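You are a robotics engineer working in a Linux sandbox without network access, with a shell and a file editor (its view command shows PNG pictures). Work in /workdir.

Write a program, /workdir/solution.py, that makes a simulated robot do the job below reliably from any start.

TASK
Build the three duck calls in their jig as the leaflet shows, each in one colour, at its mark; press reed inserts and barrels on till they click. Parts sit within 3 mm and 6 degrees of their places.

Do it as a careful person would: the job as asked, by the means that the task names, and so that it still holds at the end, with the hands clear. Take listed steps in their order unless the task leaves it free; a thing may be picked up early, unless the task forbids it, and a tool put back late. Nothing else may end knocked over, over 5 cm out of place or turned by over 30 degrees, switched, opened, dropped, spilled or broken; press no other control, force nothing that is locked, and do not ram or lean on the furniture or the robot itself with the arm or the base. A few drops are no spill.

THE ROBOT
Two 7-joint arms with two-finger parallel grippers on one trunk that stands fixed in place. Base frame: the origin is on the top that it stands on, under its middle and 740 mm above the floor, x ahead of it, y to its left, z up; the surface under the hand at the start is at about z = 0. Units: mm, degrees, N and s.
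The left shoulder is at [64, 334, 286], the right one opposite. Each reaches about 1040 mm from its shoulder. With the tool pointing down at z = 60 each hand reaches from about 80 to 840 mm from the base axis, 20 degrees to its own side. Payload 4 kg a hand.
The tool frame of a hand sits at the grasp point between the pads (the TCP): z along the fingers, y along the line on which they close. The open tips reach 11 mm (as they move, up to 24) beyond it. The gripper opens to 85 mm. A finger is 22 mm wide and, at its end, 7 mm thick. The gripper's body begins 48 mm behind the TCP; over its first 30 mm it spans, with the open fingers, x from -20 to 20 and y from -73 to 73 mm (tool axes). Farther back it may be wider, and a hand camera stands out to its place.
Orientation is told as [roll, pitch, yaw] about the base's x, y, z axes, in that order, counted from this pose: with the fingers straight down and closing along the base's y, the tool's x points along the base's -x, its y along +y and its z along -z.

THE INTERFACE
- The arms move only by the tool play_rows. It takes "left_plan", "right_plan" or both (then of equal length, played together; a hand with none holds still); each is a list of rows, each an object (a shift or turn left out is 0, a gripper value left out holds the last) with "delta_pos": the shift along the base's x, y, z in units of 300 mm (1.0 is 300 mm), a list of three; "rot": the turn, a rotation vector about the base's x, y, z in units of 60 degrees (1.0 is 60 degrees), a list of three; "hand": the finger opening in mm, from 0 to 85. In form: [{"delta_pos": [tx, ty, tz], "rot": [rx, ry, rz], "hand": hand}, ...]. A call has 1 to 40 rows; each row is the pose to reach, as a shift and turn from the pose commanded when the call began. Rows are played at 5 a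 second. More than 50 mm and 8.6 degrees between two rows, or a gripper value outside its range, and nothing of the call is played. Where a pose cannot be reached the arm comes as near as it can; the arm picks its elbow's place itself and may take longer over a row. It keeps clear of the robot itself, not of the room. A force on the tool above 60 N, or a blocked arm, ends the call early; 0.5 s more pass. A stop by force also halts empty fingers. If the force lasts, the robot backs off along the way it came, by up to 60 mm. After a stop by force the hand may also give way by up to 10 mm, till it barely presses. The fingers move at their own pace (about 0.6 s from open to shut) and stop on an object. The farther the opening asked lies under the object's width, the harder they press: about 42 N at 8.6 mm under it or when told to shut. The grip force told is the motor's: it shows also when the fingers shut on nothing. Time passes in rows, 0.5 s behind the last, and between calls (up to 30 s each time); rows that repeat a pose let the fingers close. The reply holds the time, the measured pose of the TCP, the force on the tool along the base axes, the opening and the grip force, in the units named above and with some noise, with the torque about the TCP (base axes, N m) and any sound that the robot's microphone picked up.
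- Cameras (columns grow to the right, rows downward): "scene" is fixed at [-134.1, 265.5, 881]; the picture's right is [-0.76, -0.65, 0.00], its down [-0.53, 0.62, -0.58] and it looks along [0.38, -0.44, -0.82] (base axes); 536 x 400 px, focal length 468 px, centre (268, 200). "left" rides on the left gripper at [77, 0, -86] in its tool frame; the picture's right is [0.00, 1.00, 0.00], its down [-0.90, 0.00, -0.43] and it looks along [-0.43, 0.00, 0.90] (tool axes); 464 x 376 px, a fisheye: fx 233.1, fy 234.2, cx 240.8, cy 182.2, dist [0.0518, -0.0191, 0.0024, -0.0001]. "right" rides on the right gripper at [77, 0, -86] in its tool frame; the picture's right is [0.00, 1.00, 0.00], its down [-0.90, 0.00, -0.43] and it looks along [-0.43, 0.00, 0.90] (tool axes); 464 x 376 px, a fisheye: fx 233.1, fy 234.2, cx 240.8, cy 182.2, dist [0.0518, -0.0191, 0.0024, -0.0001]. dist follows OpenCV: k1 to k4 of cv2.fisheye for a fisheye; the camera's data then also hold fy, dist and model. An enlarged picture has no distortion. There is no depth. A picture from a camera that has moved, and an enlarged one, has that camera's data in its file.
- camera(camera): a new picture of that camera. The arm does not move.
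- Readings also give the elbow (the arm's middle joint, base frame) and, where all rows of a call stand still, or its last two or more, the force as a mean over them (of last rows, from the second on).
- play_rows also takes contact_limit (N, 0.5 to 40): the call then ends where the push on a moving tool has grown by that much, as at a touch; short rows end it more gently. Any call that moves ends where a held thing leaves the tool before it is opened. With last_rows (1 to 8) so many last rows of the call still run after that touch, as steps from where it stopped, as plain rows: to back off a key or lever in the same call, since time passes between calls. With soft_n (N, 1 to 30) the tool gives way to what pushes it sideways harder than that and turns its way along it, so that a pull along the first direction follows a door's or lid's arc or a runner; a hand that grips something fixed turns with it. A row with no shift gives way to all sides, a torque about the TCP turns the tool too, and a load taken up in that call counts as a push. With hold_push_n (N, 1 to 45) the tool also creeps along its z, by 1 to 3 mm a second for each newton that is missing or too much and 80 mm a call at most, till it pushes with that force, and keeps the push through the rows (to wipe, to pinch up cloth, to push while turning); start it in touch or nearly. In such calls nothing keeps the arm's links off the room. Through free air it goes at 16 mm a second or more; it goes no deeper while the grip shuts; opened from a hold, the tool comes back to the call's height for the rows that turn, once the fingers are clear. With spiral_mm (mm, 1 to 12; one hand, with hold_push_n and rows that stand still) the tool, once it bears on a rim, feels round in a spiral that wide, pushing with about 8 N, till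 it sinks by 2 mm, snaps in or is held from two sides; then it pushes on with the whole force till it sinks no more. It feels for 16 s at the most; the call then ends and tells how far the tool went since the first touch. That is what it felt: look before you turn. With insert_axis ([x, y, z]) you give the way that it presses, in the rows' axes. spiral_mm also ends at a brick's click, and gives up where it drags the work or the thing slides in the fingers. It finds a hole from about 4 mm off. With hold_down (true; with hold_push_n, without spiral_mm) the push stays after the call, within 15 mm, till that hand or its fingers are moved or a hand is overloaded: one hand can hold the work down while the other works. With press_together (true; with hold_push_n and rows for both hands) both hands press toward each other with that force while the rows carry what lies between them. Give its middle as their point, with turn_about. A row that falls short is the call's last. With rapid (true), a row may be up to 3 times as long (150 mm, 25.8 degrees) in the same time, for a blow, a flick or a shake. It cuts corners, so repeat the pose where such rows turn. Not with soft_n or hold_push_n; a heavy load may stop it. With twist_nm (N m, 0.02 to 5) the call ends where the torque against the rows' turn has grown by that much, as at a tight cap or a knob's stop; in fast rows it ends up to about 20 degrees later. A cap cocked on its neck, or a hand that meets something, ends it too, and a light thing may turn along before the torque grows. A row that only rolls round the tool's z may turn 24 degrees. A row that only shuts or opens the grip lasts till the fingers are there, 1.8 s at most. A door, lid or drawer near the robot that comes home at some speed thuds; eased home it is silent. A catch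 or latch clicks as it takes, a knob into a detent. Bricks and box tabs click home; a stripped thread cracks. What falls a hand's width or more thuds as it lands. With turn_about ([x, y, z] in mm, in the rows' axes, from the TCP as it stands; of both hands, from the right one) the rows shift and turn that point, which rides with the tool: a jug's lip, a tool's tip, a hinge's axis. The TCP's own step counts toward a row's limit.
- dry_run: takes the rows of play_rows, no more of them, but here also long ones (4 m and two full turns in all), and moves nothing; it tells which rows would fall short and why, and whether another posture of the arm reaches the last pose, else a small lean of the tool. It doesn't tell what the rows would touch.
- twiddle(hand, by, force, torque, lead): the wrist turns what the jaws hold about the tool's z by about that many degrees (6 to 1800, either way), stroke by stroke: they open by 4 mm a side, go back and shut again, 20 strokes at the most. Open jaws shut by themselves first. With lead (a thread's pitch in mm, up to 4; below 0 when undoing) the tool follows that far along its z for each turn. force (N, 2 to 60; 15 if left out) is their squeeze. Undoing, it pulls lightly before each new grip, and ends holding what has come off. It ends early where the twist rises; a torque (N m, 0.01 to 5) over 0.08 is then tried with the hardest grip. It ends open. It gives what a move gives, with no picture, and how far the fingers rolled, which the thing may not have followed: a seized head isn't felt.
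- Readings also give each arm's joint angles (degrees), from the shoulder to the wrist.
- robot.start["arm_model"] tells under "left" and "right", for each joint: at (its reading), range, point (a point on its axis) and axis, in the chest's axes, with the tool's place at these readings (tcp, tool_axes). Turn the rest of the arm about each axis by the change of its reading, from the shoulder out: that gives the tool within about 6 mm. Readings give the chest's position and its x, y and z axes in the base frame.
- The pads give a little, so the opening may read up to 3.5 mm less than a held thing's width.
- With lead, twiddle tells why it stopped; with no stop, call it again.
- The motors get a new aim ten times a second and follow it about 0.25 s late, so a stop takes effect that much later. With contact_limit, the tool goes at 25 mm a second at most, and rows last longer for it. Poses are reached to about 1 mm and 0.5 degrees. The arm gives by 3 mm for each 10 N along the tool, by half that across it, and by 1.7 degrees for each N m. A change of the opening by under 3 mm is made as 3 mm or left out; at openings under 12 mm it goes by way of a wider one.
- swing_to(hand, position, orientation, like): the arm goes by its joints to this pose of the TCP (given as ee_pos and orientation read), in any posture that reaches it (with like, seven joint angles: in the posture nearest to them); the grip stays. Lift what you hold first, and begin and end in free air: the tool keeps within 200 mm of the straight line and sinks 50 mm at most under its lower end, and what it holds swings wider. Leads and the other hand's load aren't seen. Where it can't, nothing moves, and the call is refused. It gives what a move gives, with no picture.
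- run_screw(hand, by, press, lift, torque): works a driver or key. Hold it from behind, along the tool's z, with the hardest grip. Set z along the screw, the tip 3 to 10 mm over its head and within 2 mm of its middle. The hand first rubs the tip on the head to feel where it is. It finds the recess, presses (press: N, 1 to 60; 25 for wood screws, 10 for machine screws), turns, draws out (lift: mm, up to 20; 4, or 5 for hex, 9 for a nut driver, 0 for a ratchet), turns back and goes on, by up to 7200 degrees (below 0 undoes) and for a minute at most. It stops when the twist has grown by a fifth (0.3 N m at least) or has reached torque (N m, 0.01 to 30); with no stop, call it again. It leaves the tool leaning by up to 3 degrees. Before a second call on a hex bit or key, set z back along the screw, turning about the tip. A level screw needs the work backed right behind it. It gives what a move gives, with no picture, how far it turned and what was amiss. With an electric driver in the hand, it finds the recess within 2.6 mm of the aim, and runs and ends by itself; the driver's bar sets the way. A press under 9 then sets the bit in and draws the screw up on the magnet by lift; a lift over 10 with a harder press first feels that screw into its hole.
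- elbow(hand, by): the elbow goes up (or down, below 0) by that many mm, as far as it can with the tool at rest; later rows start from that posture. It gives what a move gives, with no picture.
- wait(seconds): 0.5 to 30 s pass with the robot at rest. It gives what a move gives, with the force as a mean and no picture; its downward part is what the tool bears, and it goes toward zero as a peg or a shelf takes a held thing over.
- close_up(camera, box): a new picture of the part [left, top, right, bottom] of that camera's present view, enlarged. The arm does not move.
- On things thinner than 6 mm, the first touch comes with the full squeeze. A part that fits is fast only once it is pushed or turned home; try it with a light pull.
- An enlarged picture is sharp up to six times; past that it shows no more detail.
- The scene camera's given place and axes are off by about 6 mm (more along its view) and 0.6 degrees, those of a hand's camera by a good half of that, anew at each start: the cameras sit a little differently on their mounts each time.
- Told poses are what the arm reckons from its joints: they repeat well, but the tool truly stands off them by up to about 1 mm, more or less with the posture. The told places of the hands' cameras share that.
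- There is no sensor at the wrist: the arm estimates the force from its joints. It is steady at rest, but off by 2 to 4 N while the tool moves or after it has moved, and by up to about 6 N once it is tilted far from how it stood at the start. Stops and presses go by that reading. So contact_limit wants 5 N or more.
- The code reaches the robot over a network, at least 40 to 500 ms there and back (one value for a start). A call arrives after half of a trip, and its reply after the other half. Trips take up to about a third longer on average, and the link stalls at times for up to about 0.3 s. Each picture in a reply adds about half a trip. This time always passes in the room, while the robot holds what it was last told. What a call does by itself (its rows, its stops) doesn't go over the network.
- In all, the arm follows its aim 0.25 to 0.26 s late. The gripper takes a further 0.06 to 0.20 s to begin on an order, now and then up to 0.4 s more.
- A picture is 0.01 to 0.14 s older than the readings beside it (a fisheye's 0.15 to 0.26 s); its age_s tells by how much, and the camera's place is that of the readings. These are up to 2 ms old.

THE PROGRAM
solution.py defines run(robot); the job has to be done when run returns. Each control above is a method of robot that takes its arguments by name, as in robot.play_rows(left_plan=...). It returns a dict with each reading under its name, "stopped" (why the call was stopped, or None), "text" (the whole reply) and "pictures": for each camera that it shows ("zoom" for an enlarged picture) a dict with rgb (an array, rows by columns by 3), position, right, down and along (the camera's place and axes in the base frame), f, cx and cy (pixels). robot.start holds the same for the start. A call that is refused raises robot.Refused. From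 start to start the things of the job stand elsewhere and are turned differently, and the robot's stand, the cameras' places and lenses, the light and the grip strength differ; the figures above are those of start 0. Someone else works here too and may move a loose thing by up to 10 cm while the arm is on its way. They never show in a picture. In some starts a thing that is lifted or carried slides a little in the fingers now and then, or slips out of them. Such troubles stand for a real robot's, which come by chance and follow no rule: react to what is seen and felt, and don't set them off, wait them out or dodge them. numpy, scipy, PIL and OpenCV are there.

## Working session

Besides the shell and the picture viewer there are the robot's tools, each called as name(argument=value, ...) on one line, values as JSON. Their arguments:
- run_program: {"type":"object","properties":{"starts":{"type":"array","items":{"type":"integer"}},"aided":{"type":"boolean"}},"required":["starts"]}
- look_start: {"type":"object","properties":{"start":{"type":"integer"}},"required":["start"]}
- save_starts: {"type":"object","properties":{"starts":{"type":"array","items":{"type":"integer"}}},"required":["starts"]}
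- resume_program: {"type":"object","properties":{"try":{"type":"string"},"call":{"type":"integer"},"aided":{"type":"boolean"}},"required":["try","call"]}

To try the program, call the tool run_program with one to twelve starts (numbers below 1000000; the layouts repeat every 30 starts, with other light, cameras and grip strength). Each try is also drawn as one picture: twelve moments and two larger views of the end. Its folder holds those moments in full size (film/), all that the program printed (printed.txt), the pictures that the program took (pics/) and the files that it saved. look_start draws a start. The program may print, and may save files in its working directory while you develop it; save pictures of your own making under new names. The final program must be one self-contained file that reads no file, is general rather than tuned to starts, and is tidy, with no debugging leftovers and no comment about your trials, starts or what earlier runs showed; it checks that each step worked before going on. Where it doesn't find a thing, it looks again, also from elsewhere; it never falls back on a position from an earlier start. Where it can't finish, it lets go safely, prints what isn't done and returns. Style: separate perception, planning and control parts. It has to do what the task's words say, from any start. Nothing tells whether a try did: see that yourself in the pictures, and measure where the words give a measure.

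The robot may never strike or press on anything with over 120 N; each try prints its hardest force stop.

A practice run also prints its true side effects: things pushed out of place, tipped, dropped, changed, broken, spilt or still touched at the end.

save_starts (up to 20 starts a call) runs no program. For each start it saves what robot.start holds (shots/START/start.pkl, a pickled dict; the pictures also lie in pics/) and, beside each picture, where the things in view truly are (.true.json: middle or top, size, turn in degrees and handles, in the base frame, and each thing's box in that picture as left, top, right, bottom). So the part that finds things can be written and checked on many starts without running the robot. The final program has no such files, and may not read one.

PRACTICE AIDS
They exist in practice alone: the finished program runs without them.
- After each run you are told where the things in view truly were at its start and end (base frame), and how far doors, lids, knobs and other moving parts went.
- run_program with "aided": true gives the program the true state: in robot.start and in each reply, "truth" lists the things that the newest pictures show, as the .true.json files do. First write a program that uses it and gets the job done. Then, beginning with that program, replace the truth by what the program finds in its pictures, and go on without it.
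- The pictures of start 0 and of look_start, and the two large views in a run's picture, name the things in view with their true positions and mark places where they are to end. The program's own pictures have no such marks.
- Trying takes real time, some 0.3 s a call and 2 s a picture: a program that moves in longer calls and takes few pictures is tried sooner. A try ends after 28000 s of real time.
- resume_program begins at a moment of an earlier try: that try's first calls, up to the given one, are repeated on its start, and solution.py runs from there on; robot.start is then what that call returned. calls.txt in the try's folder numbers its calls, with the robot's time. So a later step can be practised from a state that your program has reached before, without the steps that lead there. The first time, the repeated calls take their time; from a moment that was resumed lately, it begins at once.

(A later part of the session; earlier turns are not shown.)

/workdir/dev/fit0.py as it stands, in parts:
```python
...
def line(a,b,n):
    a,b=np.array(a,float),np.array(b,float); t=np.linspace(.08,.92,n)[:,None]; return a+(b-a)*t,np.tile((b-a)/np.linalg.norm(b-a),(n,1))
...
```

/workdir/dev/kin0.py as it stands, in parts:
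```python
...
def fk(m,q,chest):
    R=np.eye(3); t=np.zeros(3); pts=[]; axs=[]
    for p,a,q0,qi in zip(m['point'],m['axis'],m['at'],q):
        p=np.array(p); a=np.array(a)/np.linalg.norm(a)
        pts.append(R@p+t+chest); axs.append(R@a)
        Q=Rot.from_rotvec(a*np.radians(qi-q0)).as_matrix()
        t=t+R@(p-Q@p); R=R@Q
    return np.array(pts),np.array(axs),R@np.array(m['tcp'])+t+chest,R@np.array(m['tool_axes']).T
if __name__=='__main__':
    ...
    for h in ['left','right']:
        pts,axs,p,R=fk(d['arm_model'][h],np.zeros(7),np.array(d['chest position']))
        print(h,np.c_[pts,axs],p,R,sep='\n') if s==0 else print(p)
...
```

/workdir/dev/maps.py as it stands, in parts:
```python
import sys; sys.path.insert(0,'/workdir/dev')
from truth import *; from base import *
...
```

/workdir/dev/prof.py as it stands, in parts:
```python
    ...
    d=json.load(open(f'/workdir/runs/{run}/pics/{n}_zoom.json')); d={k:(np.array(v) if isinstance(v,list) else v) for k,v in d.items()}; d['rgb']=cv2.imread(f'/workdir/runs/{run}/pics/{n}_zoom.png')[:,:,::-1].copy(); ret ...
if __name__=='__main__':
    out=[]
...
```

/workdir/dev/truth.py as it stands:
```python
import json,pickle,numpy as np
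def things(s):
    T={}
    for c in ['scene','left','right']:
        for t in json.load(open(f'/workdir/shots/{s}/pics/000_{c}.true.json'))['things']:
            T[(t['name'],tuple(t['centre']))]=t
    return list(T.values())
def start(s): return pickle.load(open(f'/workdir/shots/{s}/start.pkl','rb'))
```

View /workdir/view/a.png

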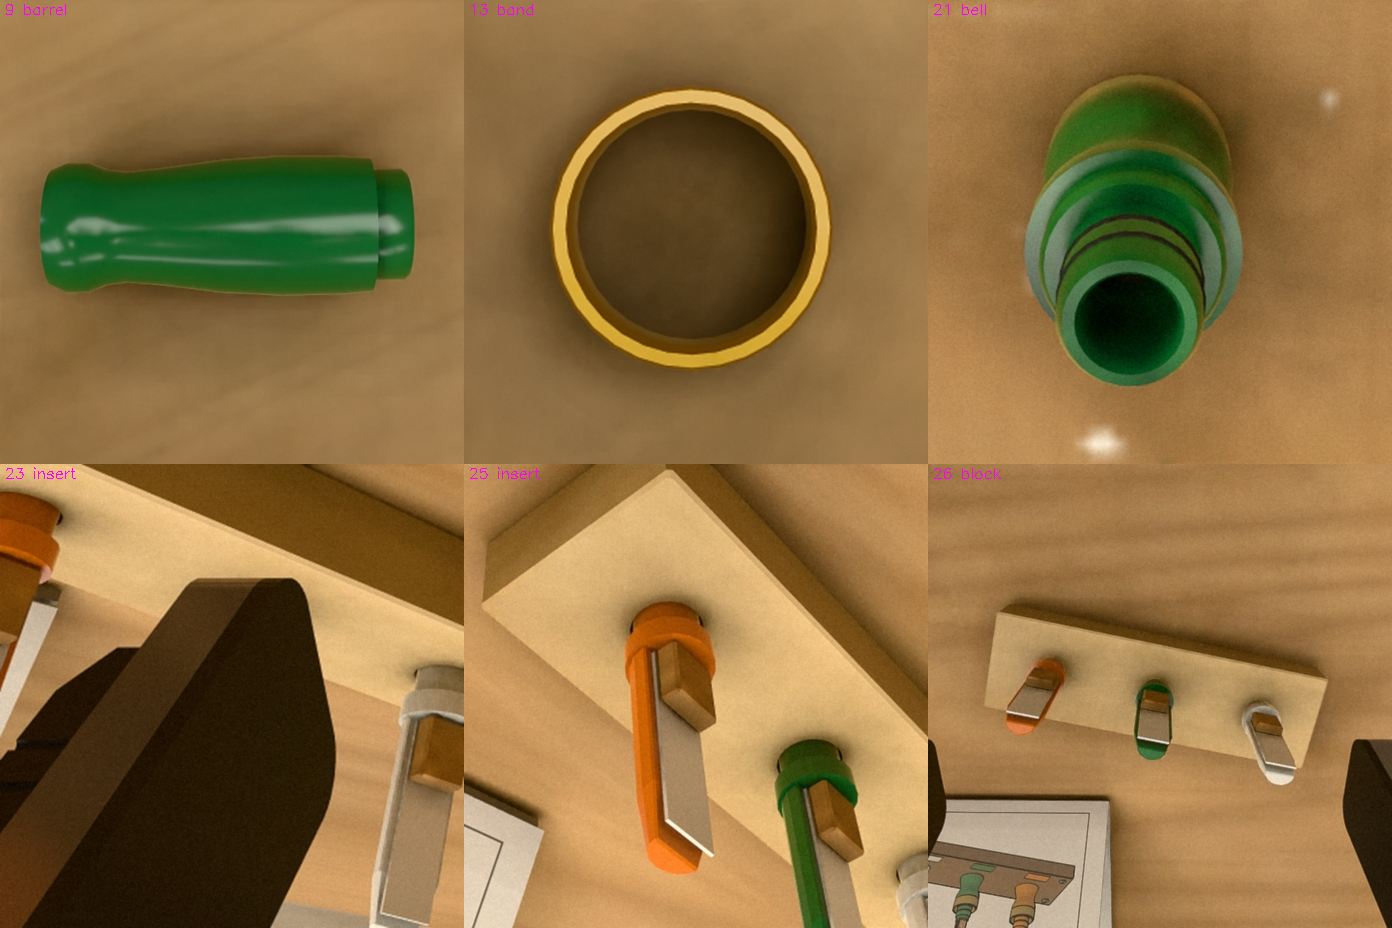

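```bash
mkdir -p /workdir/src && cd /workdir/src && cat > a_geometry.py <<'E'
"""Build three duck calls in their jig: bells, brass bands, reed inserts, barrels.

Lengths are in mm, angles in degrees and forces in N. A pose is a 4 x 4 matrix in the base frame;
most helpers also take stacks of them.
"""
from dataclasses import dataclass, field

import cv2
import numpy as np
from scipy.optimize import least_squares
from scipy.spatial.transform import Rotation

# ======================================================================================
# Geometry
# ======================================================================================

X, Y, Z = np.eye(3)
DOWN = np.diag([-1.0, 1.0, -1.0, 1.0])


def unit(v):
    return v / (np.linalg.norm(v, axis=-1, keepdims=True) + 1e-12)


def wrap(degrees):
    return (np.asarray(degrees) + 180.0) % 360.0 - 180.0


def heading(v):
    return np.degrees(np.arctan2(v[..., 1], v[..., 0]))


def angle_between(a, b):
    return np.degrees(np.arccos(np.clip((unit(a) * unit(b)).sum(-1), -1, 1)))


def shift(v):
    v = np.asarray(v, float)
    pose = np.tile(np.eye(4), v.shape[:-1] + (1, 1))
    pose[..., :3, 3] = v
    return pose


def turn(axis, degrees):
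    a = np.radians(np.asarray(degrees, float))[..., None, None]
    k = np.zeros((4, 4))
    k[:3, :3] = np.cross(np.eye(3), axis)
    return np.eye(4) + np.sin(a) * k + (1 - np.cos(a)) * (k @ k)


def twist(rotvec):
    return turn(unit(np.asarray(rotvec, float)), np.linalg.norm(rotvec))


def rotvec_between(a, b):
    """The turn about the base's axes that takes the axes of pose a to those of pose b."""
    delta = b[..., :3, :3] @ np.swapaxes(a[..., :3, :3], -1, -2)
    return Rotation.from_matrix(delta.reshape(-1, 3, 3)).as_rotvec(degrees=True).reshape(delta.shape[:-1])


def inverse(pose):
    return np.linalg.inv(pose)


def origin(pose):
    return pose[..., :3, 3]


def axis_of(pose):
    return pose[..., :3, 2]


def placed(pose, points):
    return points @ np.swapaxes(pose[..., :3, :3], -1, -2) + pose[..., None, :3, 3]


def local(pose, points):
    return (points - origin(pose)) @ pose[:3, :3]


def moved_to(pose, position):
    pose = pose.copy()
    pose[..., :3, 3] = position
    return pose


def at_height(pose, z):
    return shift((z - origin(pose)[..., 2])[..., None] * Z) @ pose


def blend(a, b, t):
    return moved_to(twist(t * rotvec_between(a, b)) @ a, (1 - t) * origin(a) + t * origin(b))


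def tool_pose(position, roll=0.0, pitch=0.0, yaw=0.0):
    return shift(position) @ turn(Z, yaw) @ turn(Y, pitch) @ turn(X, roll) @ DOWN


def tool_angles(pose):
    return Rotation.from_matrix((pose @ DOWN)[:3, :3]).as_euler("xyz", degrees=True)


def box_distance(points, low, high):
    gap = np.maximum(np.asarray(low) - points, points - np.asarray(high))
    return np.linalg.norm(np.maximum(gap, 0), axis=-1) + np.minimum(gap.max(-1), 0)


def cylinder_distance(points, radius, length):
    across = np.hypot(points[..., 0], points[..., 1]) - radius
    along = np.maximum(-points[..., 2], points[..., 2] - length)
    return np.hypot(np.maximum(across, 0), np.maximum(along, 0)) + np.minimum(np.maximum(across, along), 0)


def rod_distance(points, start, end, radius):
    start, span = np.asarray(start, float), np.subtract(end, start)
    t = np.clip((points - start) @ span / (span @ span), 0, 1)
    return np.linalg.norm(points - start - t[..., None] * span, axis=-1) - radius
E
cat > b_robot.py <<'E'


# ======================================================================================
# Models: the robot
# ======================================================================================

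SIDES = ("left", "right")
PAD_HALF_WIDTH = 11.0
MAST = (((0, 0, -50), (0, 0, 10), 50), ((0, 0, 0), (0, 0, 110), 32), ((-100, 0, 108), (50, 0, 108), 38),
        ((0, 0, 120), (-160, 0, 720), 22), ((-160, 0, 720), (-110, 0, 840), 70))
BEHIND_FINGERS = np.array([
    (0, -16, -70, 23), (0, 16, -70, 23), (0, 0, -110, 42), (0, 0, -150, 42), (0, 0, -190, 42),
    (0, 0, -230, 44), (0, 0, -270, 50), (77, 0, -103, 22), (52, 0, -118, 12), (-42, 0, -107, 24),
    (56, -30, -156, 23), (56, 0, -156, 23), (56, 30, -156, 23)], float)


def fingertip(opening):
    """How far beyond the TCP the fingers end."""
    swing = np.arcsin((opening / 2 - 4.8) / 57.1)
    return 23.7 - 52.3 * (1 - np.cos(swing))


def hand_spheres(opening):
    """The hand as spheres (x, y, z, radius) in the tool frame."""
    tip, half = fingertip(opening), opening / 2
    finger = [(x, half + 3.5, tip - back, 4) for x in (-7, 0, 7) for back in (4, 13, 22, 31)]
    knuckle = np.array([0, half + 11, tip - 48, 14])
    crank = np.array([0, 47 + 0.07 * opening, -58 - 0.26 * opening, 15])
    finger = np.vstack([finger, knuckle, (knuckle + crank) / 2, crank, (0, half / 2 + 10, -52, 19)])
    return np.vstack([finger, finger * (1, -1, 1, 1), BEHIND_FINGERS])


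class ArmModel:
    """Kinematics of one arm, for stacks of postures."""

    def __init__(self, side, start):
        told = start["arm_model"][side]
        self.side = side
        self.outward = 1.0 if side == "left" else -1.0
        self.limits = np.array(told["range"], float)
        self.points = np.array(told["point"], float) + start["chest position"]
        self.axes = unit(np.array(told["axis"], float))
        self.tool = shift(np.add(told["tcp"], start["chest position"]))
        self.tool[:3, :3] = Rotation.from_matrix(np.transpose(told["tool_axes"])).as_matrix()
        self.points, self.axes, self.tool = self.chain(-np.array(told["at"], float))
        self.shoulder = self.points[1]

    def chain(self, q):
        """The joints' points and axes, and the tool's pose."""
        pose = np.tile(np.eye(4), q.shape[:-1] + (1, 1))
        points, axes = [], []
        for i, (point, axis) in enumerate(zip(self.points, self.axes)):
            points.append(pose[..., :3, :3] @ point + origin(pose))
            axes.append(pose[..., :3, :3] @ axis)
            joint = turn(axis, q[..., i])
            joint[..., :3, 3] = point - joint[..., :3, :3] @ point
            pose = pose @ joint
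        return np.stack(points, -2), np.stack(axes, -2), pose @ self.tool

    def pose(self, q):
        return self.chain(q)[2]

    def follow(self, q, goal, rounds=2):
        """The smallest change of the joints that brings the tool to a nearby goal, as rows do it."""
        for _ in range(rounds):
            points, axes, pose = self.chain(q)
            columns = np.concatenate([np.cross(axes, origin(pose)[..., None, :] - points) / 1000, axes], -1)
            error = np.concatenate([(origin(goal) - origin(pose)) / 1000, np.radians(rotvec_between(pose, goal))], -1)
            gram = np.swapaxes(columns, -1, -2) @ columns + 1e-4 * np.eye(6)
            q = q + np.degrees(columns @ np.linalg.solve(gram, error[..., None]))[..., 0]
        return q

    def track(self, q, path):
        """The postures along paths (paths, steps, 4, 4) that begin at the postures q."""
        postures = []
        for step in range(path.shape[1]):
            q = self.follow(q, path[:, step])
            postures.append(q)
        return np.stack(postures, 1)

    def solve(self, goal, swivel):
        """The elbow-up posture that reaches each goal with the elbow swung aside by swivel."""
        upper, fore, hand = np.diff([*self.points[[1, 3, 5], 2], self.tool[2, 3]])
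        wrist = origin(goal) - hand * axis_of(goal) - self.shoulder
        reach = np.clip(np.linalg.norm(wrist, axis=-1, keepdims=True), upper - fore + 1, upper + fore - 1)
        ahead = unit(wrist)
        aside = unit(np.cross(Z, ahead))
        along = (upper ** 2 - fore ** 2 + reach ** 2) / (2 * reach)
        angle = np.radians(swivel)[..., None]
        raised = np.cos(angle) * np.cross(ahead, aside) + np.sin(angle) * aside
        elbow = along * ahead + np.sqrt(upper ** 2 - along ** 2) * raised
        frame, q = np.tile(np.eye(4), goal.shape[:-2] + (1, 1)), []
        for link, near in ((elbow, heading(wrist)), (wrist - elbow, None), (axis_of(goal), None)):
            link = np.einsum("...ji,...j->...i", frame[..., :3, :3], link)
            spin, bend = heading(link), angle_between(link, Z)
            if near is not None:
                back = np.abs(wrap(spin - near)) > 100
                spin, bend = wrap(spin + 180 * back), np.where(back, -bend, bend)
            frame = frame @ turn(Z, spin) @ turn(Y, bend)
            q += [spin, bend]
        q.append(heading((inverse(frame) @ goal @ inverse(self.tool))[..., :3, 0]))
        q = np.stack(q, -1) * np.sign(self.axes.sum(1))
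        return wrap(self.follow(q, goal, rounds=3))

    def slack(self, q):
        """Degrees left before the nearest joint limit."""
        return np.minimum(q - self.limits[:, 0], self.limits[:, 1] - q).min(-1)

    def link_spheres(self, q):
        """Centres and radii of spheres that cover the upper arm and the forearm."""
        points = self.chain(q)[0]
        shoulder, elbow, wrist = (points[..., i, None, :] for i in (1, 3, 5))
        upper = shoulder + np.linspace(0, 1, 8)[:, None] * (elbow - shoulder)
        fore = elbow + np.linspace(0, 1, 7)[1:, None] * (wrist - elbow)
        return np.concatenate([upper, fore], -2), np.array([72, 62, 54, 52, 52, 54, 60, 68, 56, 50, 48, 48, 52, 58.0])

    def spheres(self, q, opening):
        """Centres and radii of spheres that cover the whole arm in one posture."""
        centres, radii = self.link_spheres(q)
        hand = hand_spheres(opening)
        return np.vstack([centres, placed(self.pose(q), hand[:, :3])]), np.r_[radii, hand[:, 3]]

    def column(self):
        """The arm's fixed foot as a rod."""
        return self.points[0] * (1, 1, 0), moved_to(np.eye(4), self.points[0])[:3, 3] * (1, 1, 0) + self.shoulder[2] * Z, 50
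E
cd /workdir; python3 - <<'E'
import sys; sys.path.insert(0,'dev')
from truth import *
exec(open('src/a_geometry.py').read()+open('src/b_robot.py').read())
np.set_printoptions(precision=2,suppress=True,linewidth=170)
import time
for i in (0,4,11):
  s=start(i)
  for side in SIDES:
    m=ArmModel(side,s); 
    if i==4: print(m.points,m.axes,m.tool)
    q=np.array(s[side+'_joint angles']); T=tool_pose(s[side+'_ee_pos'],*s[side+'_orientation']); print(origin(m.pose(q))-origin(T),rotvec_between(m.pose(q),T))
    G=np.tile(T,(5,1,1)); t=time.time(); Q=m.solve(G,np.array([-50,-25,0,25,50.])); 
    if i==4: print(q,Q,np.abs(origin(m.pose(Q))-origin(T)).max(),time.time()-t,sep='\n')
print([round(fingertip(w),1) for w in (0,16,32,50,85)])
E
```

```text
[-0.07 -0.11  0.3 ] [ 0.04 -0.03 -0.03]
[-0.28  0.05  0.18] [ 0.03  0.01 -0.05]
[[  59.9   330.    157.6 ]
 [  59.92  335.36  285.9 ]
 [  59.84  341.75  496.34]
 [  59.83  335.39  706.69]
 [  59.84  329.05  915.21]
 [  59.85  328.89 1021.07]
 [  59.82  328.7  1188.47]] [[ 0.  0. -1.]
 [-0.  1.  0.]
 [-0.  0.  1.]
 [-0.  1. -0.]
 [-0. -0.  1.]
 [-0.  1.  0.]
 [-0. -0.  1.]] [[  -1.      0.     -0.     59.78]
 [  -0.     -1.     -0.    328.69]
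 [  -0.     -0.      1.   1330.57]
 [   0.      0.      0.      1.  ]]
[ 0.39 -0.13  0.58] [-0.01  0.13 -0.05]
[ -8.8  16.2 -38.7  96.9  10.7  70.4 147.7]
[[  78.03   35.13   92.47   99.64  -35.47   83.48 -160.33]
 [  69.72   19.37   65.29   99.44  -18.46   72.95  179.93]
 [  21.37   12.43    0.28   97.94   -0.12   69.51  159.05]
 [ -23.69   23.44  -63.05   96.52   21.69   73.4   136.36]
 [ -30.03   38.78  -87.85   96.37   39.06   83.56  117.8 ]]
6.268063543757307e-06
0.002129077911376953
[[  59.9  -330.    157.6 ]
 [  59.86 -335.38  285.9 ]
 [  59.86 -341.74  496.28]
 [  59.9  -335.35  706.73]
 [  59.92 -329.02  915.07]
 [  59.92 -328.85 1020.99]
 [  59.87 -328.68 1188.39]] [[ 0.  0.  1.]
 [ 0.  1.  0.]
 [ 0.  0. -1.]
 [ 0.  1.  0.]
 [ 0. -0. -1.]
 [-0.  1. -0.]
 [ 0.  0. -1.]] [[  -1.      0.     -0.     59.88]
 [  -0.     -1.     -0.   -328.73]
 [  -0.     -0.      1.   1330.49]
 [   0.      0.      0.      1.  ]]
[-0.01 -0.14  0.17] [0.02 0.   0.02]
[-34.8  29.9 -73.1  80.3  28.5  90.2 144.3]
[[ -36.62   36.71  -85.09   80.26   36.7    94.89  136.47]
 [ -29.04   23.43  -57.47   80.49   19.62   86.6   152.73]
 [   8.79   14.64    0.26   81.84   -0.06   83.54  171.57]
 [  49.3    19.9    58.81   83.25  -16.96   86.31 -170.84]
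 [  59.42   33.05   88.74   83.53  -33.16   94.74 -153.9 ]]
1.6437929843959864e-06
0.0020215511322021484
[0.12 0.5  0.53] [-0.02  0.06  0.02]
[ 0.05  0.67 -0.06] [-0.06 -0.04 -0.11]
[np.float64(23.5), np.float64(23.6), np.float64(22.7), np.float64(20.3), np.float64(10.7)]
```

```bash
cd /workdir/src && python3 - <<'E'
s=open('a_geometry.py').read()
s=s.replace('''def twist(rotvec):
    return turn(unit(np.asarray(rotvec, float)), np.linalg.norm(rotvec))
''','''def twist(rotvec):
    rotvec = np.asarray(rotvec, float)
    pose = shift(np.zeros_like(rotvec))
    pose[..., :3, :3] = Rotation.from_rotvec(rotvec.reshape(-1, 3), degrees=True).as_matrix().reshape(rotvec.shape + (3,))
    return pose
''')
open('a_geometry.py','w').write(s)
s=open('b_robot.py').read()
i=s.index('    def column(self)')
s=s[:i]+'''    def rods(self, q):
        """The whole arm as rods (start, end, radius), its fixed foot first."""
        points, _, pose = self.chain(q)
        foot = self.points[0] * (1, 1, 0)
        return [(foot, foot + self.shoulder[2] * Z, 50), (points[1] - 10 * Z, points[1] + 10 * Z, 70),
                (points[1], points[3], 62), (points[3], points[5], 60), (points[5], origin(pose) - 60 * axis_of(pose), 90)]
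'''
open('b_robot.py','w').write(s)
E
cat > c_things.py <<'E'


# ======================================================================================
# Models: the things of the job
# ======================================================================================

COLOURS = ("orange", "green", "white")


class Lathe:
    """A body that is round about its z axis: an outline of (radius, z) and its sharp rims."""

    def __init__(self, outline, rims):
        self.radii, self.heights = np.array(outline, float).T
        self.radius, self.length = self.radii.max(), self.heights.max()
        self.rims = rims

    def distance(self, points):
        return cylinder_distance(points, self.radius, self.length)


class Slab:
    """A box between two corners."""

    def __init__(self, low, high):
        self.low, self.high = np.array(low, float), np.array(high, float)

    def distance(self, points):
        return box_distance(points, self.low, self.high)


@dataclass(frozen=True)
class Kind:
    """One sort of part. Heights are those of its foot, the end that points down in the call."""
    name: str
    shape: Lathe
    grip_floor: float    # the pads stay at least this far from its foot
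    grip_width: float
    opening: float       # of the fingers on the way to it and away from it
    entry: float         # height at which it first meets the jig or the call
    home: float          # height at which it ends
    clicks: bool = False
    keyed: bool = False  # it has to face one way


BELL = Kind("bell", Lathe([(15.6, 0), (15.8, 2), (15.8, 16), (13.9, 22), (12.6, 28), (13, 34), (15, 40), (16, 47), (16, 48),
                           (13, 48), (13, 55), (9.8, 55), (9.8, 72), (8.7, 74)], []), 58.4, 19.4, 44, 22, 8)
BAND = Kind("band", Lathe([(15.8, 0), (15.8, 14)], []), 2.4, 31.4, 54, 82, 56)
INSERT = Kind("insert", Lathe([(6.5, 0), (6.5, 21), (8, 21), (8, 25), (7.5, 25), (7.5, 70)], []), 23.5, 15.9, 32, 82, 61, True, True)
BARREL = Kind("barrel", Lathe([(12.7, 0), (13.5, .7), (13.4, 7.5), (16, 7.5), (16.5, 14), (16.7, 20), (16.8, 26), (16.7, 32),
                               (16.3, 38), (15.9, 44), (15.1, 50), (14.4, 56), (13.8, 62), (13.4, 67), (13.9, 71), (15.4, 75),
                               (15.9, 79), (15.4, 82), (14.3, 85)], []), 17, 33.3, 55, 131, 63, True)
JIG = Slab((-49.6, -134.6, 0), (33.6, 134.6, 22))
BLOCK = Slab((-22.5, -75, 0), (22.5, 75, 20))
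LEAFLET_LEAN = 27.5
LEAFLET = Slab((0, -210, 0), (90, 210, 299))
SOCKETS = (85.0, 0.0, -85.0)
SLOTS = (-48.0, 0.0, 48.0)


@dataclass(eq=False)
class Thing:
    name: str
    shape: object
    pose: np.ndarray
    kind: Kind = None
    colour: str = None
    berth: float = 0.0  # room to keep around it

    @property
    def upright(self):
        return axis_of(self.pose)[2] > 0.7

    def distance(self, points):
        return self.shape.distance(local(self.pose, points)) - self.berth
E
cat > e_planning.py <<'E'


# ======================================================================================
# Planning
# ======================================================================================

HIGH = 350.0
BACK_OFF = 65.0
TIP_PAST_AXIS = 8.0
SWIVELS = np.array([0.0, -20, 20, -40, 40])
MIN_SLACK = 7.0


@dataclass
class Transfer:
    """How one hand takes a part to its goal."""
    side: str
    posture: np.ndarray  # at the entry, high above the part
    grip: np.ndarray     # the tool's pose in the part's frame
    route: np.ndarray    # tool poses from above the part to above its goal
    goal: np.ndarray     # the part's pose at the end
    cost: float


def grip_pose(kind, spin, lean):
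    """The tool's pose in a part's frame, leaning from the part's axis about the closing line."""
    height = kind.grip_floor + TIP_PAST_AXIS * np.cos(np.radians(lean)) + PAD_HALF_WIDTH * np.abs(np.sin(np.radians(lean)))
    return (shift(height[..., None] * Z) @ tool_pose(np.zeros(3), pitch=lean, yaw=spin)
            @ shift((TIP_PAST_AXIS - fingertip(kind.grip_width)) * Z))


def backed_off(pose, distance=BACK_OFF):
    return pose @ shift(-distance * Z)


def legs(poses, counts):
    """Straight paths through stacks of poses; the first pose is left out."""
    return np.stack([blend(a, b, t) for a, b, n in zip(poses, poses[1:], counts) for t in np.arange(1, n + 1) / n], 1)


def routes(first, last, spin, pivot, curved, steps=12):
    """Paths from first to last that turn the tool by spin, straight or in an arc about pivot."""
    a, b = origin(first) - pivot, origin(last) - pivot
    sweep = np.where(curved, wrap(heading(b) - heading(a)), 0.0)
    b = (turn(Z, -sweep)[:, :3, :3] @ b[..., None])[..., 0]
    tilt = rotvec_between(first, turn(Z, -spin) @ last)
    return np.stack([moved_to(turn(Z, t * spin) @ twist(t * tilt) @ first,
                              pivot + (turn(Z, t * sweep)[:, :3, :3] @ (a + t * (b - a))[..., None])[..., 0])
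                     for t in np.linspace(0, 1, steps + 1)], 1)


class Planner:
    """Chooses hands, grips, postures and routes that keep clear of everything known."""

    def __init__(self, arms, things):
        self.arms, self.things = arms, things
        self.parked = {side: self.hover_posture(side, tool_pose((190, 690 * arm.outward, 400), yaw=-60 * arm.outward))
                       for side, arm in arms.items()}

    def hover_posture(self, side, pose):
        arm = self.arms[side]
        options = arm.solve(np.tile(pose, (len(SWIVELS), 1, 1)), SWIVELS)
        return options[np.argmin(np.abs(SWIVELS) / 40 + np.maximum(0, 25 - arm.slack(options)))]

    def room(self, centres, radii, rods, ignore=()):
        """The least gap between spheres and the things and rods, for each set of spheres."""
        gap = np.full(centres.shape[:-1], np.inf)
        low = centres[..., 2] - radii < 330
        for thing in self.things:
            if thing not in ignore:
                gap[low] = np.minimum(gap[low], thing.distance(centres[low]))
        for start, end, radius in rods:
            gap = np.minimum(gap, rod_distance(centres, start, end, radius + 8))
        return (gap - radii).min(-1)

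    def other_arm(self, side):
        other = SIDES[1 - SIDES.index(side)]
        return self.arms[other].rods(self.parked[other])

    def hand_room(self, side, poses, opening, ignore=()):
        hand = hand_spheres(opening)
        centres, radii = placed(poses, hand[:, :3]), hand[:, 3]
        rods = [*MAST, *self.other_arm(side), *self.arms[side].rods(self.parked[side])[:2]]
        table = (centres[..., 2] - radii)[..., radii > 5].min(-1) - 4
        return np.minimum(self.room(centres, radii, rods, ignore), table)

    def link_room(self, side, q):
        centres, radii = self.arms[side].link_spheres(q)
        return self.room(centres, radii, [*MAST, *self.other_arm(side)])

    def strain(self, side, q, path):
        """A cost for postures along paths: infinite where the arm can't follow."""
        arm = self.arms[side]
        slack = arm.slack(q).min(1)
        miss = np.linalg.norm(origin(arm.pose(q)) - origin(path), axis=-1).max(1)
        cost = np.maximum(0, 25 - slack) / 6 + np.maximum(0, 45 - q[..., 3].min(1)) / 10
        return np.where((slack > MIN_SLACK) & (miss < 3) & (q[..., 3].min(1) > 20), cost, np.inf)

    @staticmethod
    def crowding(room):
        return np.where(room > 0, np.maximum(0, 16 - room) / 4, np.inf)

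    def grips(self, part):
        """The grips worth trying, and how little each is liked."""
        if part.upright:
            spins = (0, 180) if part.kind.keyed else range(0, 360, 30)
            spin, lean = np.reshape(np.meshgrid(spins, (0, -15, 15, -30, 30)), (2, -1))
            return grip_pose(part.kind, spin, lean), np.abs(lean) / 8
        level = heading(part.pose[2, :3])
        lean = np.tile((45.0, 35, 55, 65, 80), 2)
        flipped = np.repeat((0, 1), 5)
        return grip_pose(part.kind, level + 180 * (1 - flipped), lean * (2 * flipped - 1)), np.abs(lean - 45) / 10 + 3 * flipped

    def approaches(self, side, part, grips, costs):
        """For each way to reach the part: the grip's index, the postures at entry and grasp, and a cost."""
        arm, grasps = self.arms[side], part.pose @ grips
        above = backed_off(grasps)
        path = legs([grasps, grasps, above, at_height(above, HIGH)], (1, 4, 6))
        costs = costs + self.crowding(self.hand_room(side, path, part.kind.opening, [part]).min(1))
        index = np.repeat(np.flatnonzero(np.isfinite(costs)), len(SWIVELS))
        if not len(index):
            return index, None, None, None
        swivel = np.resize(SWIVELS, len(index))
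        q = arm.track(arm.solve(grasps[index], swivel), path[index])
        costs = costs[index] + np.abs(swivel) / 50 + self.strain(side, q, path[index]) + self.crowding(self.link_room(side, q).min(1))
        best = np.argsort(costs)[:min(40, np.isfinite(costs).sum())]
        return index[best], q[best, -1], q[best, 0], costs[best]

    def transfer(self, part, goals, near=(), sides=SIDES):
        """The best way to bring a part to one of the goals, or None. It may touch the things in near."""
        grips, costs = self.grips(part)
        found = [self.transfer_by(side, part, goals, grips, costs, [part, *near]) for side in sides]
        return min(filter(None, found), key=lambda plan: plan.cost, default=None)

    def transfer_by(self, side, part, goals, grips, costs, near):
        arm, kind = self.arms[side], part.kind
        index, entries, starts, costs = self.approaches(side, part, grips, costs)
        if not len(index):
            return None
        places = goals[None] @ grips[index][:, None]
        leaving = np.stack([places, backed_off(places, BACK_OFF / 2), backed_off(places), shift(40 * Z) @ places], 2)
        costs = costs[:, None] + self.crowding(self.hand_room(side, leaving, kind.opening, near).min(2))
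        tallest = max(placed(thing.pose, thing.shape.length * Z[None])[0, 2] for thing in self.things if thing.kind and thing is not part)
        low = max(tallest, kind.entry) + 30
        best = None
        for curved, foot, surcharge in ((False, low, 0), (True, low, 0.3), (True, 300, 2)):
            pick, goal = np.nonzero(costs + surcharge < (best.cost if best else np.inf))
            grasps, ends = part.pose @ grips[index[pick]], places[pick, goal]
            spin = wrap(heading(ends[:, :3, 1]) - heading(grasps[:, :3, 1]))
            both = np.r_[np.arange(len(spin)), np.flatnonzero(np.abs(spin) > 90)]
            spin = np.r_[spin, (spin - 360 * np.sign(spin))[both[len(spin):]]]
            cost = costs[pick, goal][both] + surcharge + np.abs(spin) / 240
            keep = np.argsort(cost)[:300]
            if not len(keep):
                continue
            spin, cost, (pick, goal, grasps, ends) = spin[keep], cost[keep], (v[both[keep]] for v in (pick, goal, grasps, ends))
            height = foot + origin(ends)[:, 2] - origin(goals[goal])[:, 2]
            route = routes(at_height(grasps, height), at_height(ends, height), spin, arm.shoulder * (1, 1, 0), curved)
            away = backed_off(ends)
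            path = np.concatenate([legs([grasps, route[:, 0]], [5]), route[:, 1:],
                                   legs([route[:, -1], ends, away, at_height(away, HIGH)], (4, 2, 4))], 1)
            q = arm.track(starts[pick], path)
            cost = cost + self.strain(side, q, path)
            for i in np.argsort(cost)[:min(40, np.isfinite(cost).sum())]:
                if best and cost[i] >= best.cost:
                    break
                grip = grips[index[pick[i]]]
                load = placed(route[i] @ inverse(grip), np.linspace(0, kind.shape.length, 5)[:, None] * Z)
                room = min(self.hand_room(side, path[i], kind.opening, near).min(), self.link_room(side, q[i]).min(),
                           self.room(load, np.full(5, kind.shape.radius), MAST, near).min())
                total = cost[i] + float(self.crowding(room)) / 2
                if total < (best.cost if best else np.inf):
                    best = Transfer(side, entries[pick[i]], grip, route[i], goals[goal[i]], total)
        return best
E
cat > ../dev/plantest.py <<'E'
import sys,time; sys.path.insert(0,'/workdir/dev')
from truth import *
exec(''.join(open('/workdir/src/'+f).read() for f in ['a_geometry.py','b_robot.py','c_things.py','e_planning.py']))
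np.set_printoptions(precision=0,suppress=True,linewidth=170)
import json,glob
def truthworld(T):
    W=[]
    for t in T:
        n=t['name']; c=np.array(t['centre'],float); col=n.split()[0]
        if 'leaflet' in n: W.append(Thing('leaflet',LEAFLET,shift(c*(1,1,0))@turn(Z,t['yaw']+90)@shift((-96,0,0))@turn(Y,LEAFLET_LEAN),berth=8))
        elif 'block' in n: W.append(Thing('block',BLOCK,shift(c*(1,1,0))@turn(Z,t['yaw']+90)))
        else:
            k={'bell':BELL,'band':BAND,'insert':INSERT,'barrel':BARREL}[n.split()[-1]]
            P=shift(c)@turn(Z,t['yaw']+(90 if k is INSERT else 0))@turn(Y,t['tilt'])@shift(-k.shape.length/2*Z)
            W.append(Thing(n,k.shape,P,k,col if k is not BAND else 'brass'))
    return W
if __name__=='__main__':
  J=json.load(open('/workdir/dev/jigs.json'))
  for s in map(int,sys.argv[1:]):
    st=start(s); T={(t['name'],tuple(t['centre'])):t for u in (s,s+30) if u<50 for t in things(u)}.values()
    W=truthworld(T); jig=Thing('jig',JIG,shift((J[str(s)][0],J[str(s)][1],0))@turn(Z,J[str(s)][2])); W.append(jig)
    arms={h:ArmModel(h,st) for h in SIDES}; P=Planner(arms,W); out=[]; t0=time.time(); done={c:[] for c in COLOURS}
    for k in (BELL,BAND,INSERT,BARREL):
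        for i,p in enumerate([w for w in W if w.kind is k]):
            c=COLOURS[i] if k is BAND else p.colour
            g=jig.pose@shift((0,SOCKETS[COLOURS.index(c)],k.home)); goals=g[None] if k.keyed else g@turn(Z,np.arange(0,360,30.))
            pl=P.transfer(p,goals,done[c])
            if pl is None: out.append(f'**{k.name}{origin(p.pose)}{heading(axis_of(p.pose)):.0f}**')
            else:
                a=tool_angles(p.pose@pl.grip); b=tool_angles(pl.goal@pl.grip)
                out.append(f'{pl.side[0]}{pl.cost:.1f}'+(f'[{k.name[:3]} {a[1]:.0f},{a[2]:.0f}>{b[1]:.0f},{b[2]:.0f} z{pl.route[0,2,3]:.0f}]' if pl.cost>2.5 else ''))
            p.pose=g; done[c].append(p)
    print(s,len(W),' '.join(out),f'{time.time()-t0:.0f}s',flush=True)
E
cd /workdir; cat dev/jig0.py dev/maps.py | head -50
```

```text
import numpy as np
def guess(v):
    def hit(u,w):
        d=np.array([(u-v.c[0])/v.f,(w-v.c[1])/v.f,1])@v.A; return v.o+d*(22-v.o[2])/d[2]
    a,b=hit(83,249),hit(274,249); m=(a+b)/2; return [m[0],m[1],np.degrees(np.arctan2(a[0]-b[0],b[1]-a[1])),22]
import sys; sys.path.insert(0,'/workdir/dev')
from truth import *; from base import *
tiles=[]
sc=0.23
def px(x,y): return (int((620-y)*sc),int((800-x)*sc))
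for s in range(30):
    d=start(s); H,W=int(950*sc),int(1240*sc)
    yy,xx=np.meshgrid(620-np.arange(W)/sc,800-np.arange(H)/sc)
    P=np.c_[xx.ravel(),yy.ravel(),np.full(xx.size,22)]
    im=np.zeros((H,W,3),np.uint8); best=np.full((H,W),-1.)
    for c in ['left','right']:
        p=d['pictures'][c]; uv=project(p,P).reshape(H,W,2).astype(np.float32)
        w=cv2.remap(p['rgb'][:,:,::-1].copy(),uv[...,0],uv[...,1],cv2.INTER_LINEAR)
        q=1000-np.hypot(uv[...,0]-240,uv[...,1]-100); q[(uv[...,1]<0)|(uv[...,1]>225)|(uv[...,0]<20)|(uv[...,0]>450)]=-2
        im[q>best]=w[q>best]; best=np.maximum(best,q)
    for t in things(s):
        x,y,_=t['centre']; n=t['name']
        col=(0,140,255) if 'orange' in n else (0,200,0) if 'green' in n else (255,255,255) if 'white' in n else (0,255,255) if 'brass' in n else (255,0,255)
        if 'leaflet' in n or 'block' in n:
            a=np.radians(t['yaw']); u=np.array([np.cos(a),np.sin(a)]); v=np.array([-u[1],u[0]])
            pts=[px(*(np.array([x,y])+i*u*t['size'][0]/2+j*v*t['size'][1]/2)) for i,j in [(1,1),(1,-1),(-1,-1),(-1,1)]]
            cv2.polylines(im,[np.array(pts)],True,col,1)
        elif 'barrel' in n: cv2.rectangle(im,np.array(px(x,y))-5,np.array(px(x,y))+5,col,1)
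        elif 'reed' not in n: cv2.circle(im,px(x,y),5 if 'bell' in n else 3,col,1)
    for x,y in [(60,330),(60,-330),(0,0)]: cv2.circle(im,px(x,y),int(48*sc),(255,128,0),1)
    cv2.putText(im,str(s),(3,14),0,.5,(255,255,0),1)
    tiles.append(im)
cv2.imwrite('/workdir/view/a.png',np.vstack([np.hstack(tiles[i:i+5]) for i in range(0,30,5)]))
```

```bash
cd /workdir; cat > dev/cover.py <<'E'
from plantest import *
st=start(4); arms={h:ArmModel(h,st) for h in SIDES}; P=Planner(arms,[]); print(P.parked)
pic=st['pictures']['left']; cam=np.eye(4); cam[:3]=np.c_[pic['right'],pic['down'],pic['along'],pic['position']]; mount=inverse(tool_pose(st['left_ee_pos'],*st['left_orientation']))@cam
xs=np.arange(-110,620,20.); ys=np.arange(-600,601,20.); G=np.stack(np.meshgrid(xs,ys,[10.],indexing='ij'),-1).reshape(-1,3)
ok=(np.hypot(G[:,0]-60,np.abs(G[:,1])-330)>85)&(np.hypot(G[:,0],G[:,1])>90)&~((G[:,0]<40)&(np.abs(G[:,1])<70))
def vis(T,q):
    C=T@mount; L=local(C,G); r=np.hypot(L[:,0],L[:,1]); th=np.arctan2(r,L[:,2]); u=241+235*th*L[:,0]/r; v=182+235*th*L[:,1]/r
    m=(u>60)&(u<420)&(v>5)&(v<235)&(angle_between(origin(C)-G,Z)<48)
    pts=G[:,None]+(origin(C)-G[:,None])*np.linspace(0,.85,30)[:,None]
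    for a,b,r in [*MAST[:4],*arms['left'].rods(q)[:4],*P.other_arm('left')]: m&=rod_distance(pts,a,b,r+8).min(1)>0
    return m
C=[]
for x in range(-50,520,70):
  for y in range(-60,700,70):
    for yaw in range(-180,180,30):
        T=tool_pose((x,y,350),yaw=yaw); q=P.hover_posture('left',T); a=arms['left']
        if a.slack(q)<20 or np.abs(origin(a.pose(q))-origin(T)).max()>1 or abs(q[2])>20 or abs(q[0])>115 or P.hand_room('left',T,85)<40 or P.link_room('left',q)<40: continue
        m=vis(T,q).reshape(len(xs),-1); C.append(((x,y,yaw),q,m.ravel()*1+m[:,::-1].ravel()))
print(len(C)); rng=np.random.default_rng(0); M=np.array([c[2] for c in C])
val=np.array([0,3,4.5,5]+[5]*20)
for n in (3,4,5):
    best=None
    for trial in range(6):
        S=list(rng.integers(len(C),size=n))
        for it in range(4*n):
            S.pop(0); cur=M[S].sum(0); sc=val[(cur+M)[:,ok]].mean(1); S.append(int(sc.argmax()))
        if best is None or sc.max()>best[0]: best=(sc.max(),S)
    S=best[1]; cur=M[S].sum(0); print(n,best[0],[(C[i][0],C[i][1]) for i in S],np.bincount(cur[ok]))
    if n>3: print('\n'.join(''.join(str(v) if o else ' ' for v,o in zip(r[::-1],k[::-1])) for r,k in list(zip(cur.reshape(len(xs),-1),ok.reshape(len(xs),-1)))[::-2]))
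E
cd dev; time python3 cover.py
```

```text
{'left': array([-70.,   9.,   0.,  79.,  -0.,  92., -50.]), 'right': array([-70.,   9.,   0.,  79.,  -0.,  92., -50.])}
748
3 4.533236994219653 [((300, 360, 90), array([ -6., -10.,   1., 107.,   0.,  82.,  97.])), ((230, 80, 90), array([ 56.,  -1.,   0., 100.,   0.,  81.,  34.])), ((230, 430, -90), array([-29., -16.,   1., 112.,   0.,  84., -60.]))] [   0  142 1370  546   18]
4 4.850674373795761 [((230, 10, 90), array([62.,  7.,  0., 91., -0., 82., 28.])), ((230, 290, 90), array([ 15., -19.,   1., 114.,   0.,  86.,  76.])), ((230, 500, -90), array([-44., -10.,   1., 107.,   0.,  82., -45.])), ((230, 430, -90), array([-29., -16.,   1., 112.,   0.,  84., -60.]))] [   4    6  556 1250  250   10]
2222223333333333233233333333332333333333323323333333333222222
2223333333333333354444333333332333333334444533333333333333222
2233333333333333445444433333322233333344445443333333333333322
2233333333333333445444433333322233333344445443333333333333322
2233333333333333444444433333222223333344444443333333333333322
2223333333333333344444333333222223333334444433333333333333222
2223333333333333344344333332222222333334434433333333333333222
2223333333333333344344333332222222333334434433333333333333222
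2223333333333333344344333332222222333334434433333333333333222
2223333333333333344344333332222222333334434433333333333333222
2223333333333333344344333332222222333334434433333333333333222
2223333333333333344344333332222222333334434433333333333333222
222333333333    34434433333222222233333443443    333333333222
2223333333        434433333222 222333334434        3333333222
2223333332        233433333       333334332        2333333222
22333222222      223333333         333333322      22222233322
22222222222221002233333333         33333333220012222222222222
222222222222222222333333332       233333333222222222222222222
222222222222223324333333332       233333333423322222222222222
5 4.985549132947977 [((230, 500, -90), array([-44., -10.,   1., 107.,   0.,  82., -45.])), ((230, 570, -90), array([-54.,  -2.,   0., 101.,   0.,  81., -35.])), ((230, 10, 90), array([62.,  7.,  0., 91., -0., 82., 28.])), ((230, 150, 90), array([ 47.,  -9.,   1., 106.,   0.,  82.,  44.])), ((230, 430, -90), array([-29., -16.,   1., 112.,   0.,  84., -60.]))] [   0    2   52 1230  782   10]
3333333333332333233233334444444444444333323323332333333333333
3333333333444443354444334444444444444334444533444443333333333
3333333334444444445444433444444444443344445444444444333333333
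3333333334444444445444433444444444443344445444444444333333333
3333333334444444444444433344444444433344444444444444333333333
3333333333444443344444333344444444433334444433444443333333333
3333333333444443344344333334444444333334434433444443333333333
3333333333444443344344333334444444333334434433444443333333333
3333333333444443344344333334444444333334434433444443333333333
3333333333444443344344333334444444333334434433444443333333333
3333333333444443344344333334444444333334434433444443333333333
3333333333444443344344333334444444333334434433444443333333333
333333333344    34434433333444444433333443443    443333333333
3333333333        434433333444 444333334434        3333333333
3333333333        233433334       433334332        3333333333
33333333333      223333333         333333322      33333333333
33333333333332212233333334         43333333221223333333333333
333333333333444322333333342       243333333223444333333333333
333333333344444324333333442       244333333423444443333333333
real	0m44.208s
user	0m36.896s
sys	0m7.159s
```

```bash
cd /workdir/src; df -h /workdir | tail -1; free -g | head -2; cat ../runs/014_start4/calls.txt | head -20; ls ../runs/014_start4 ../runs/014_start4/pics | head -40; cat ../runs/014_start4/pics/*zoom.json | head -c 700; du -sh ../runs/014_start4
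```

```text
/dev/vda        252G  1.7G   80G   3% /
               total        used        free      shared  buff/cache   available
Mem:               3           0           3           0           0           3
1 4.3 s swing_to
2 8.5 s swing_to
3 10.9 s play_rows
4 14.7 s play_rows
5 16.2 s play_rows
6 18.9 s play_rows
7 19.1 s camera
8 19.6 s close_up
9 24.0 s play_rows
10 24.3 s camera
11 24.7 s close_up
12 29.1 s play_rows
13 29.4 s camera
14 29.9 s close_up
15 33.6 s play_rows
16 36.0 s play_rows
17 38.1 s play_rows
18 39.5 s play_rows
19 41.8 s play_rows
20 43.2 s play_rows
../runs/014_start4:
calls.txt
film
film.png
pics
printed.txt
solution.py
zooms.pkl

../runs/014_start4/pics:
000_left.json
000_left.png
000_right.json
000_right.png
000_scene.json
000_scene.png
009_right.json
009_right.png
010_zoom.json
010_zoom.png
013_right.json
013_right.png
014_zoom.json
014_zoom.png
017_right.json
017_right.png
018_zoom.json
018_zoom.png
074_left.json
074_left.png
075_zoom.json
075_zoom.png
100_left.json
100_left.png
101_zoom.json
101_zoom.png
{"position": [330.7, -309.6, 299.2], "right": [-0.9843, 0.1765, -0.001], "down": [0.0005, 0.0083, 1.0], "along": [0.1765, 0.9843, -0.0083], "f": 652.6, "cx": 129.7, "cy": 211.1, "age_s": 0.196}{"position": [330.7, -309.6, 299.2], "right": [-0.9843, 0.1765, -0.001], "down": [0.0005, 0.0084, 1.0], "along": [0.1765, 0.9843, -0.0083], "f": 652.6, "cx": 129.7, "cy": 211.1, "age_s": 0.203}{"position": [330.7, -309.6, 299.2], "right": [-0.9843, 0.1765, -0.001], "down": [0.0004, 0.0084, 1.0], "along": [0.1765, 0.9843, -0.0083], "f": 652.6, "cx": 129.7, "cy": 211.1, "age_s": 0.219}{"position": [284.4, -52.5, 271.7], "right": [-0.0036, 0.9999, 0.013], "down": [0.9081, -0.0021, 0.4187], "along": [0.41812M	../runs/014_start4
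```

```bash
cd /workdir/src; cat > f_hand.py <<'E'


# ======================================================================================
# Control: one hand
# ======================================================================================

GIVE = 0.3  # mm for each newton of push


class Trouble(Exception):
    """A step didn't work."""


class Link:
    """The robot, with its newest readings."""

    def __init__(self, robot):
        self.robot = robot
        self.readings = robot.start

    def call(self, control, **arguments):
        try:
            reply = getattr(self.robot, control)(**arguments)
        except self.robot.Refused as refusal:
            raise Trouble(f"{control} was refused: {refusal}") from refusal
        if "left_ee_pos" in reply:
            self.readings = reply
        return reply


class Hand:
    def __init__(self, side, link):
        self.side, self.link = side, link

    def reading(self, name):
        return np.array(self.link.readings[f"{self.side}_{name}"], float)

    @property
    def pose(self):
        return tool_pose(self.reading("ee_pos"), *self.reading("orientation"))

    @property
    def posture(self):
        return self.reading("joint angles")

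    @property
    def opening(self):
        return float(self.reading("grip_width"))

    @property
    def force(self):
        return self.reading("wrist_force")

    def play(self, poses, opening=None, **options):
        start = self.pose
        rows = [{"delta_pos": ((origin(pose) - origin(start)) / 300).tolist(), "rot": (rotvec_between(start, pose) / 60).tolist()}
                for pose in poses]
        if opening is not None:
            rows = [{**row, "hand": float(opening)} for row in rows]
        return self.link.call("play_rows", **{f"{self.side}_plan": rows}, **options)

    def rows_through(self, waypoints, step):
        poses = [self.pose]
        for goal in waypoints:
            last = poses[-1]
            count = int(max(np.linalg.norm(origin(goal) - origin(last)) / step, np.linalg.norm(rotvec_between(last, goal)) / 7)) + 1
            poses += [blend(last, goal, (i + 1) / count) for i in range(count)]
        return poses[1:]

    def move(self, *waypoints, step=35.0, rest=1, opening=None, **options):
        """Go through the waypoints; returns the reply of the last call, which tells of a stop."""
        poses = self.rows_through(waypoints, step) + [waypoints[-1]] * rest
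        for first in range(0, len(poses), 40):
            reply = self.play(poses[first:first + 40], opening, **options)
            if reply["stopped"]:
                break
        return reply

    def go(self, *waypoints, **options):
        """A move through free air that has to arrive."""
        reply = self.move(*waypoints, **options)
        miss = np.linalg.norm(origin(self.pose) - origin(waypoints[-1]))
        if reply["stopped"] or miss > 12:
            raise Trouble(f"the {self.side} hand ended {miss:.0f} mm short: {reply['stopped']}")

    def set_fingers(self, opening):
        return self.play([self.pose] * 3, opening)

    def swing(self, pose, posture):
        reply = self.link.call("swing_to", hand=self.side, position=origin(pose).tolist(),
                               orientation=tool_angles(pose).tolist(), like=np.asarray(posture).tolist())
        if reply["stopped"]:
            raise Trouble(f"the {self.side} arm's swing was stopped: {reply['stopped']}")

    def pause(self):
        self.link.call("wait", seconds=0.5)

    def zoom(self, box):
        return self.link.call("close_up", camera=self.side, box=[int(v) for v in box])["pictures"]["zoom"]
E
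cat > /workdir/dev/collect.py <<'E'

import pickle
STATIONS = ((230, 500, -90), (310, 330, 90), (230, 40, 90), (400, 190, -90))
TILES = [(x, y, x + 130, y + 130) for y in (2, 112) for x in (56, 176, 296)]
def travel(hand, arm, posture):
    start = hand.posture
    count = int(np.abs(posture - start)[:6].max() / 60) + 1
    for t in np.arange(1, count + 1) / count:
        q = start + t * (posture - start); pose = arm.pose(q)
        hand.swing(at_height(pose, max(origin(pose)[2], HIGH)), q)
def run(robot):
    link = Link(robot); hands = {s: Hand(s, link) for s in SIDES}; arms = {s: ArmModel(s, robot.start) for s in SIDES}; P = Planner(arms, []); out = []
    for h in hands.values(): h.go(at_height(h.pose, max(origin(h.pose)[2], HIGH + 10)), rest=0)
    for s in sorted(SIDES, key=lambda s: -origin(hands[s].pose)[1] * arms[s].outward): travel(hands[s], arms[s], P.parked[s])
    for s in SIDES:
        h, o = hands[s], arms[s].outward
        for x, y, yaw in STATIONS:
            q = P.hover_posture(s, tool_pose((x, y * o, HIGH), yaw=yaw * o)); travel(h, arms[s], q); h.pause()
            print(s, np.round(h.posture - q, 1), np.round(origin(h.pose), 1), link.readings['clock'])
            for b in TILES:
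                p = dict(h.zoom(b)); p['rgb'] = cv2.imencode('.png', p['rgb'])[1]
                out.append((s, p, {k: v for k, v in link.readings.items() if k not in ('pictures', 'text')}))
        travel(h, arms[s], P.parked[s])
    pickle.dump(({k: v for k, v in robot.start.items()}, out), open('survey.pkl', 'wb'))
E
cat a_geometry.py b_robot.py c_things.py e_planning.py f_hand.py ../dev/collect.py > ../solution.py
```

```text
(no output)
```

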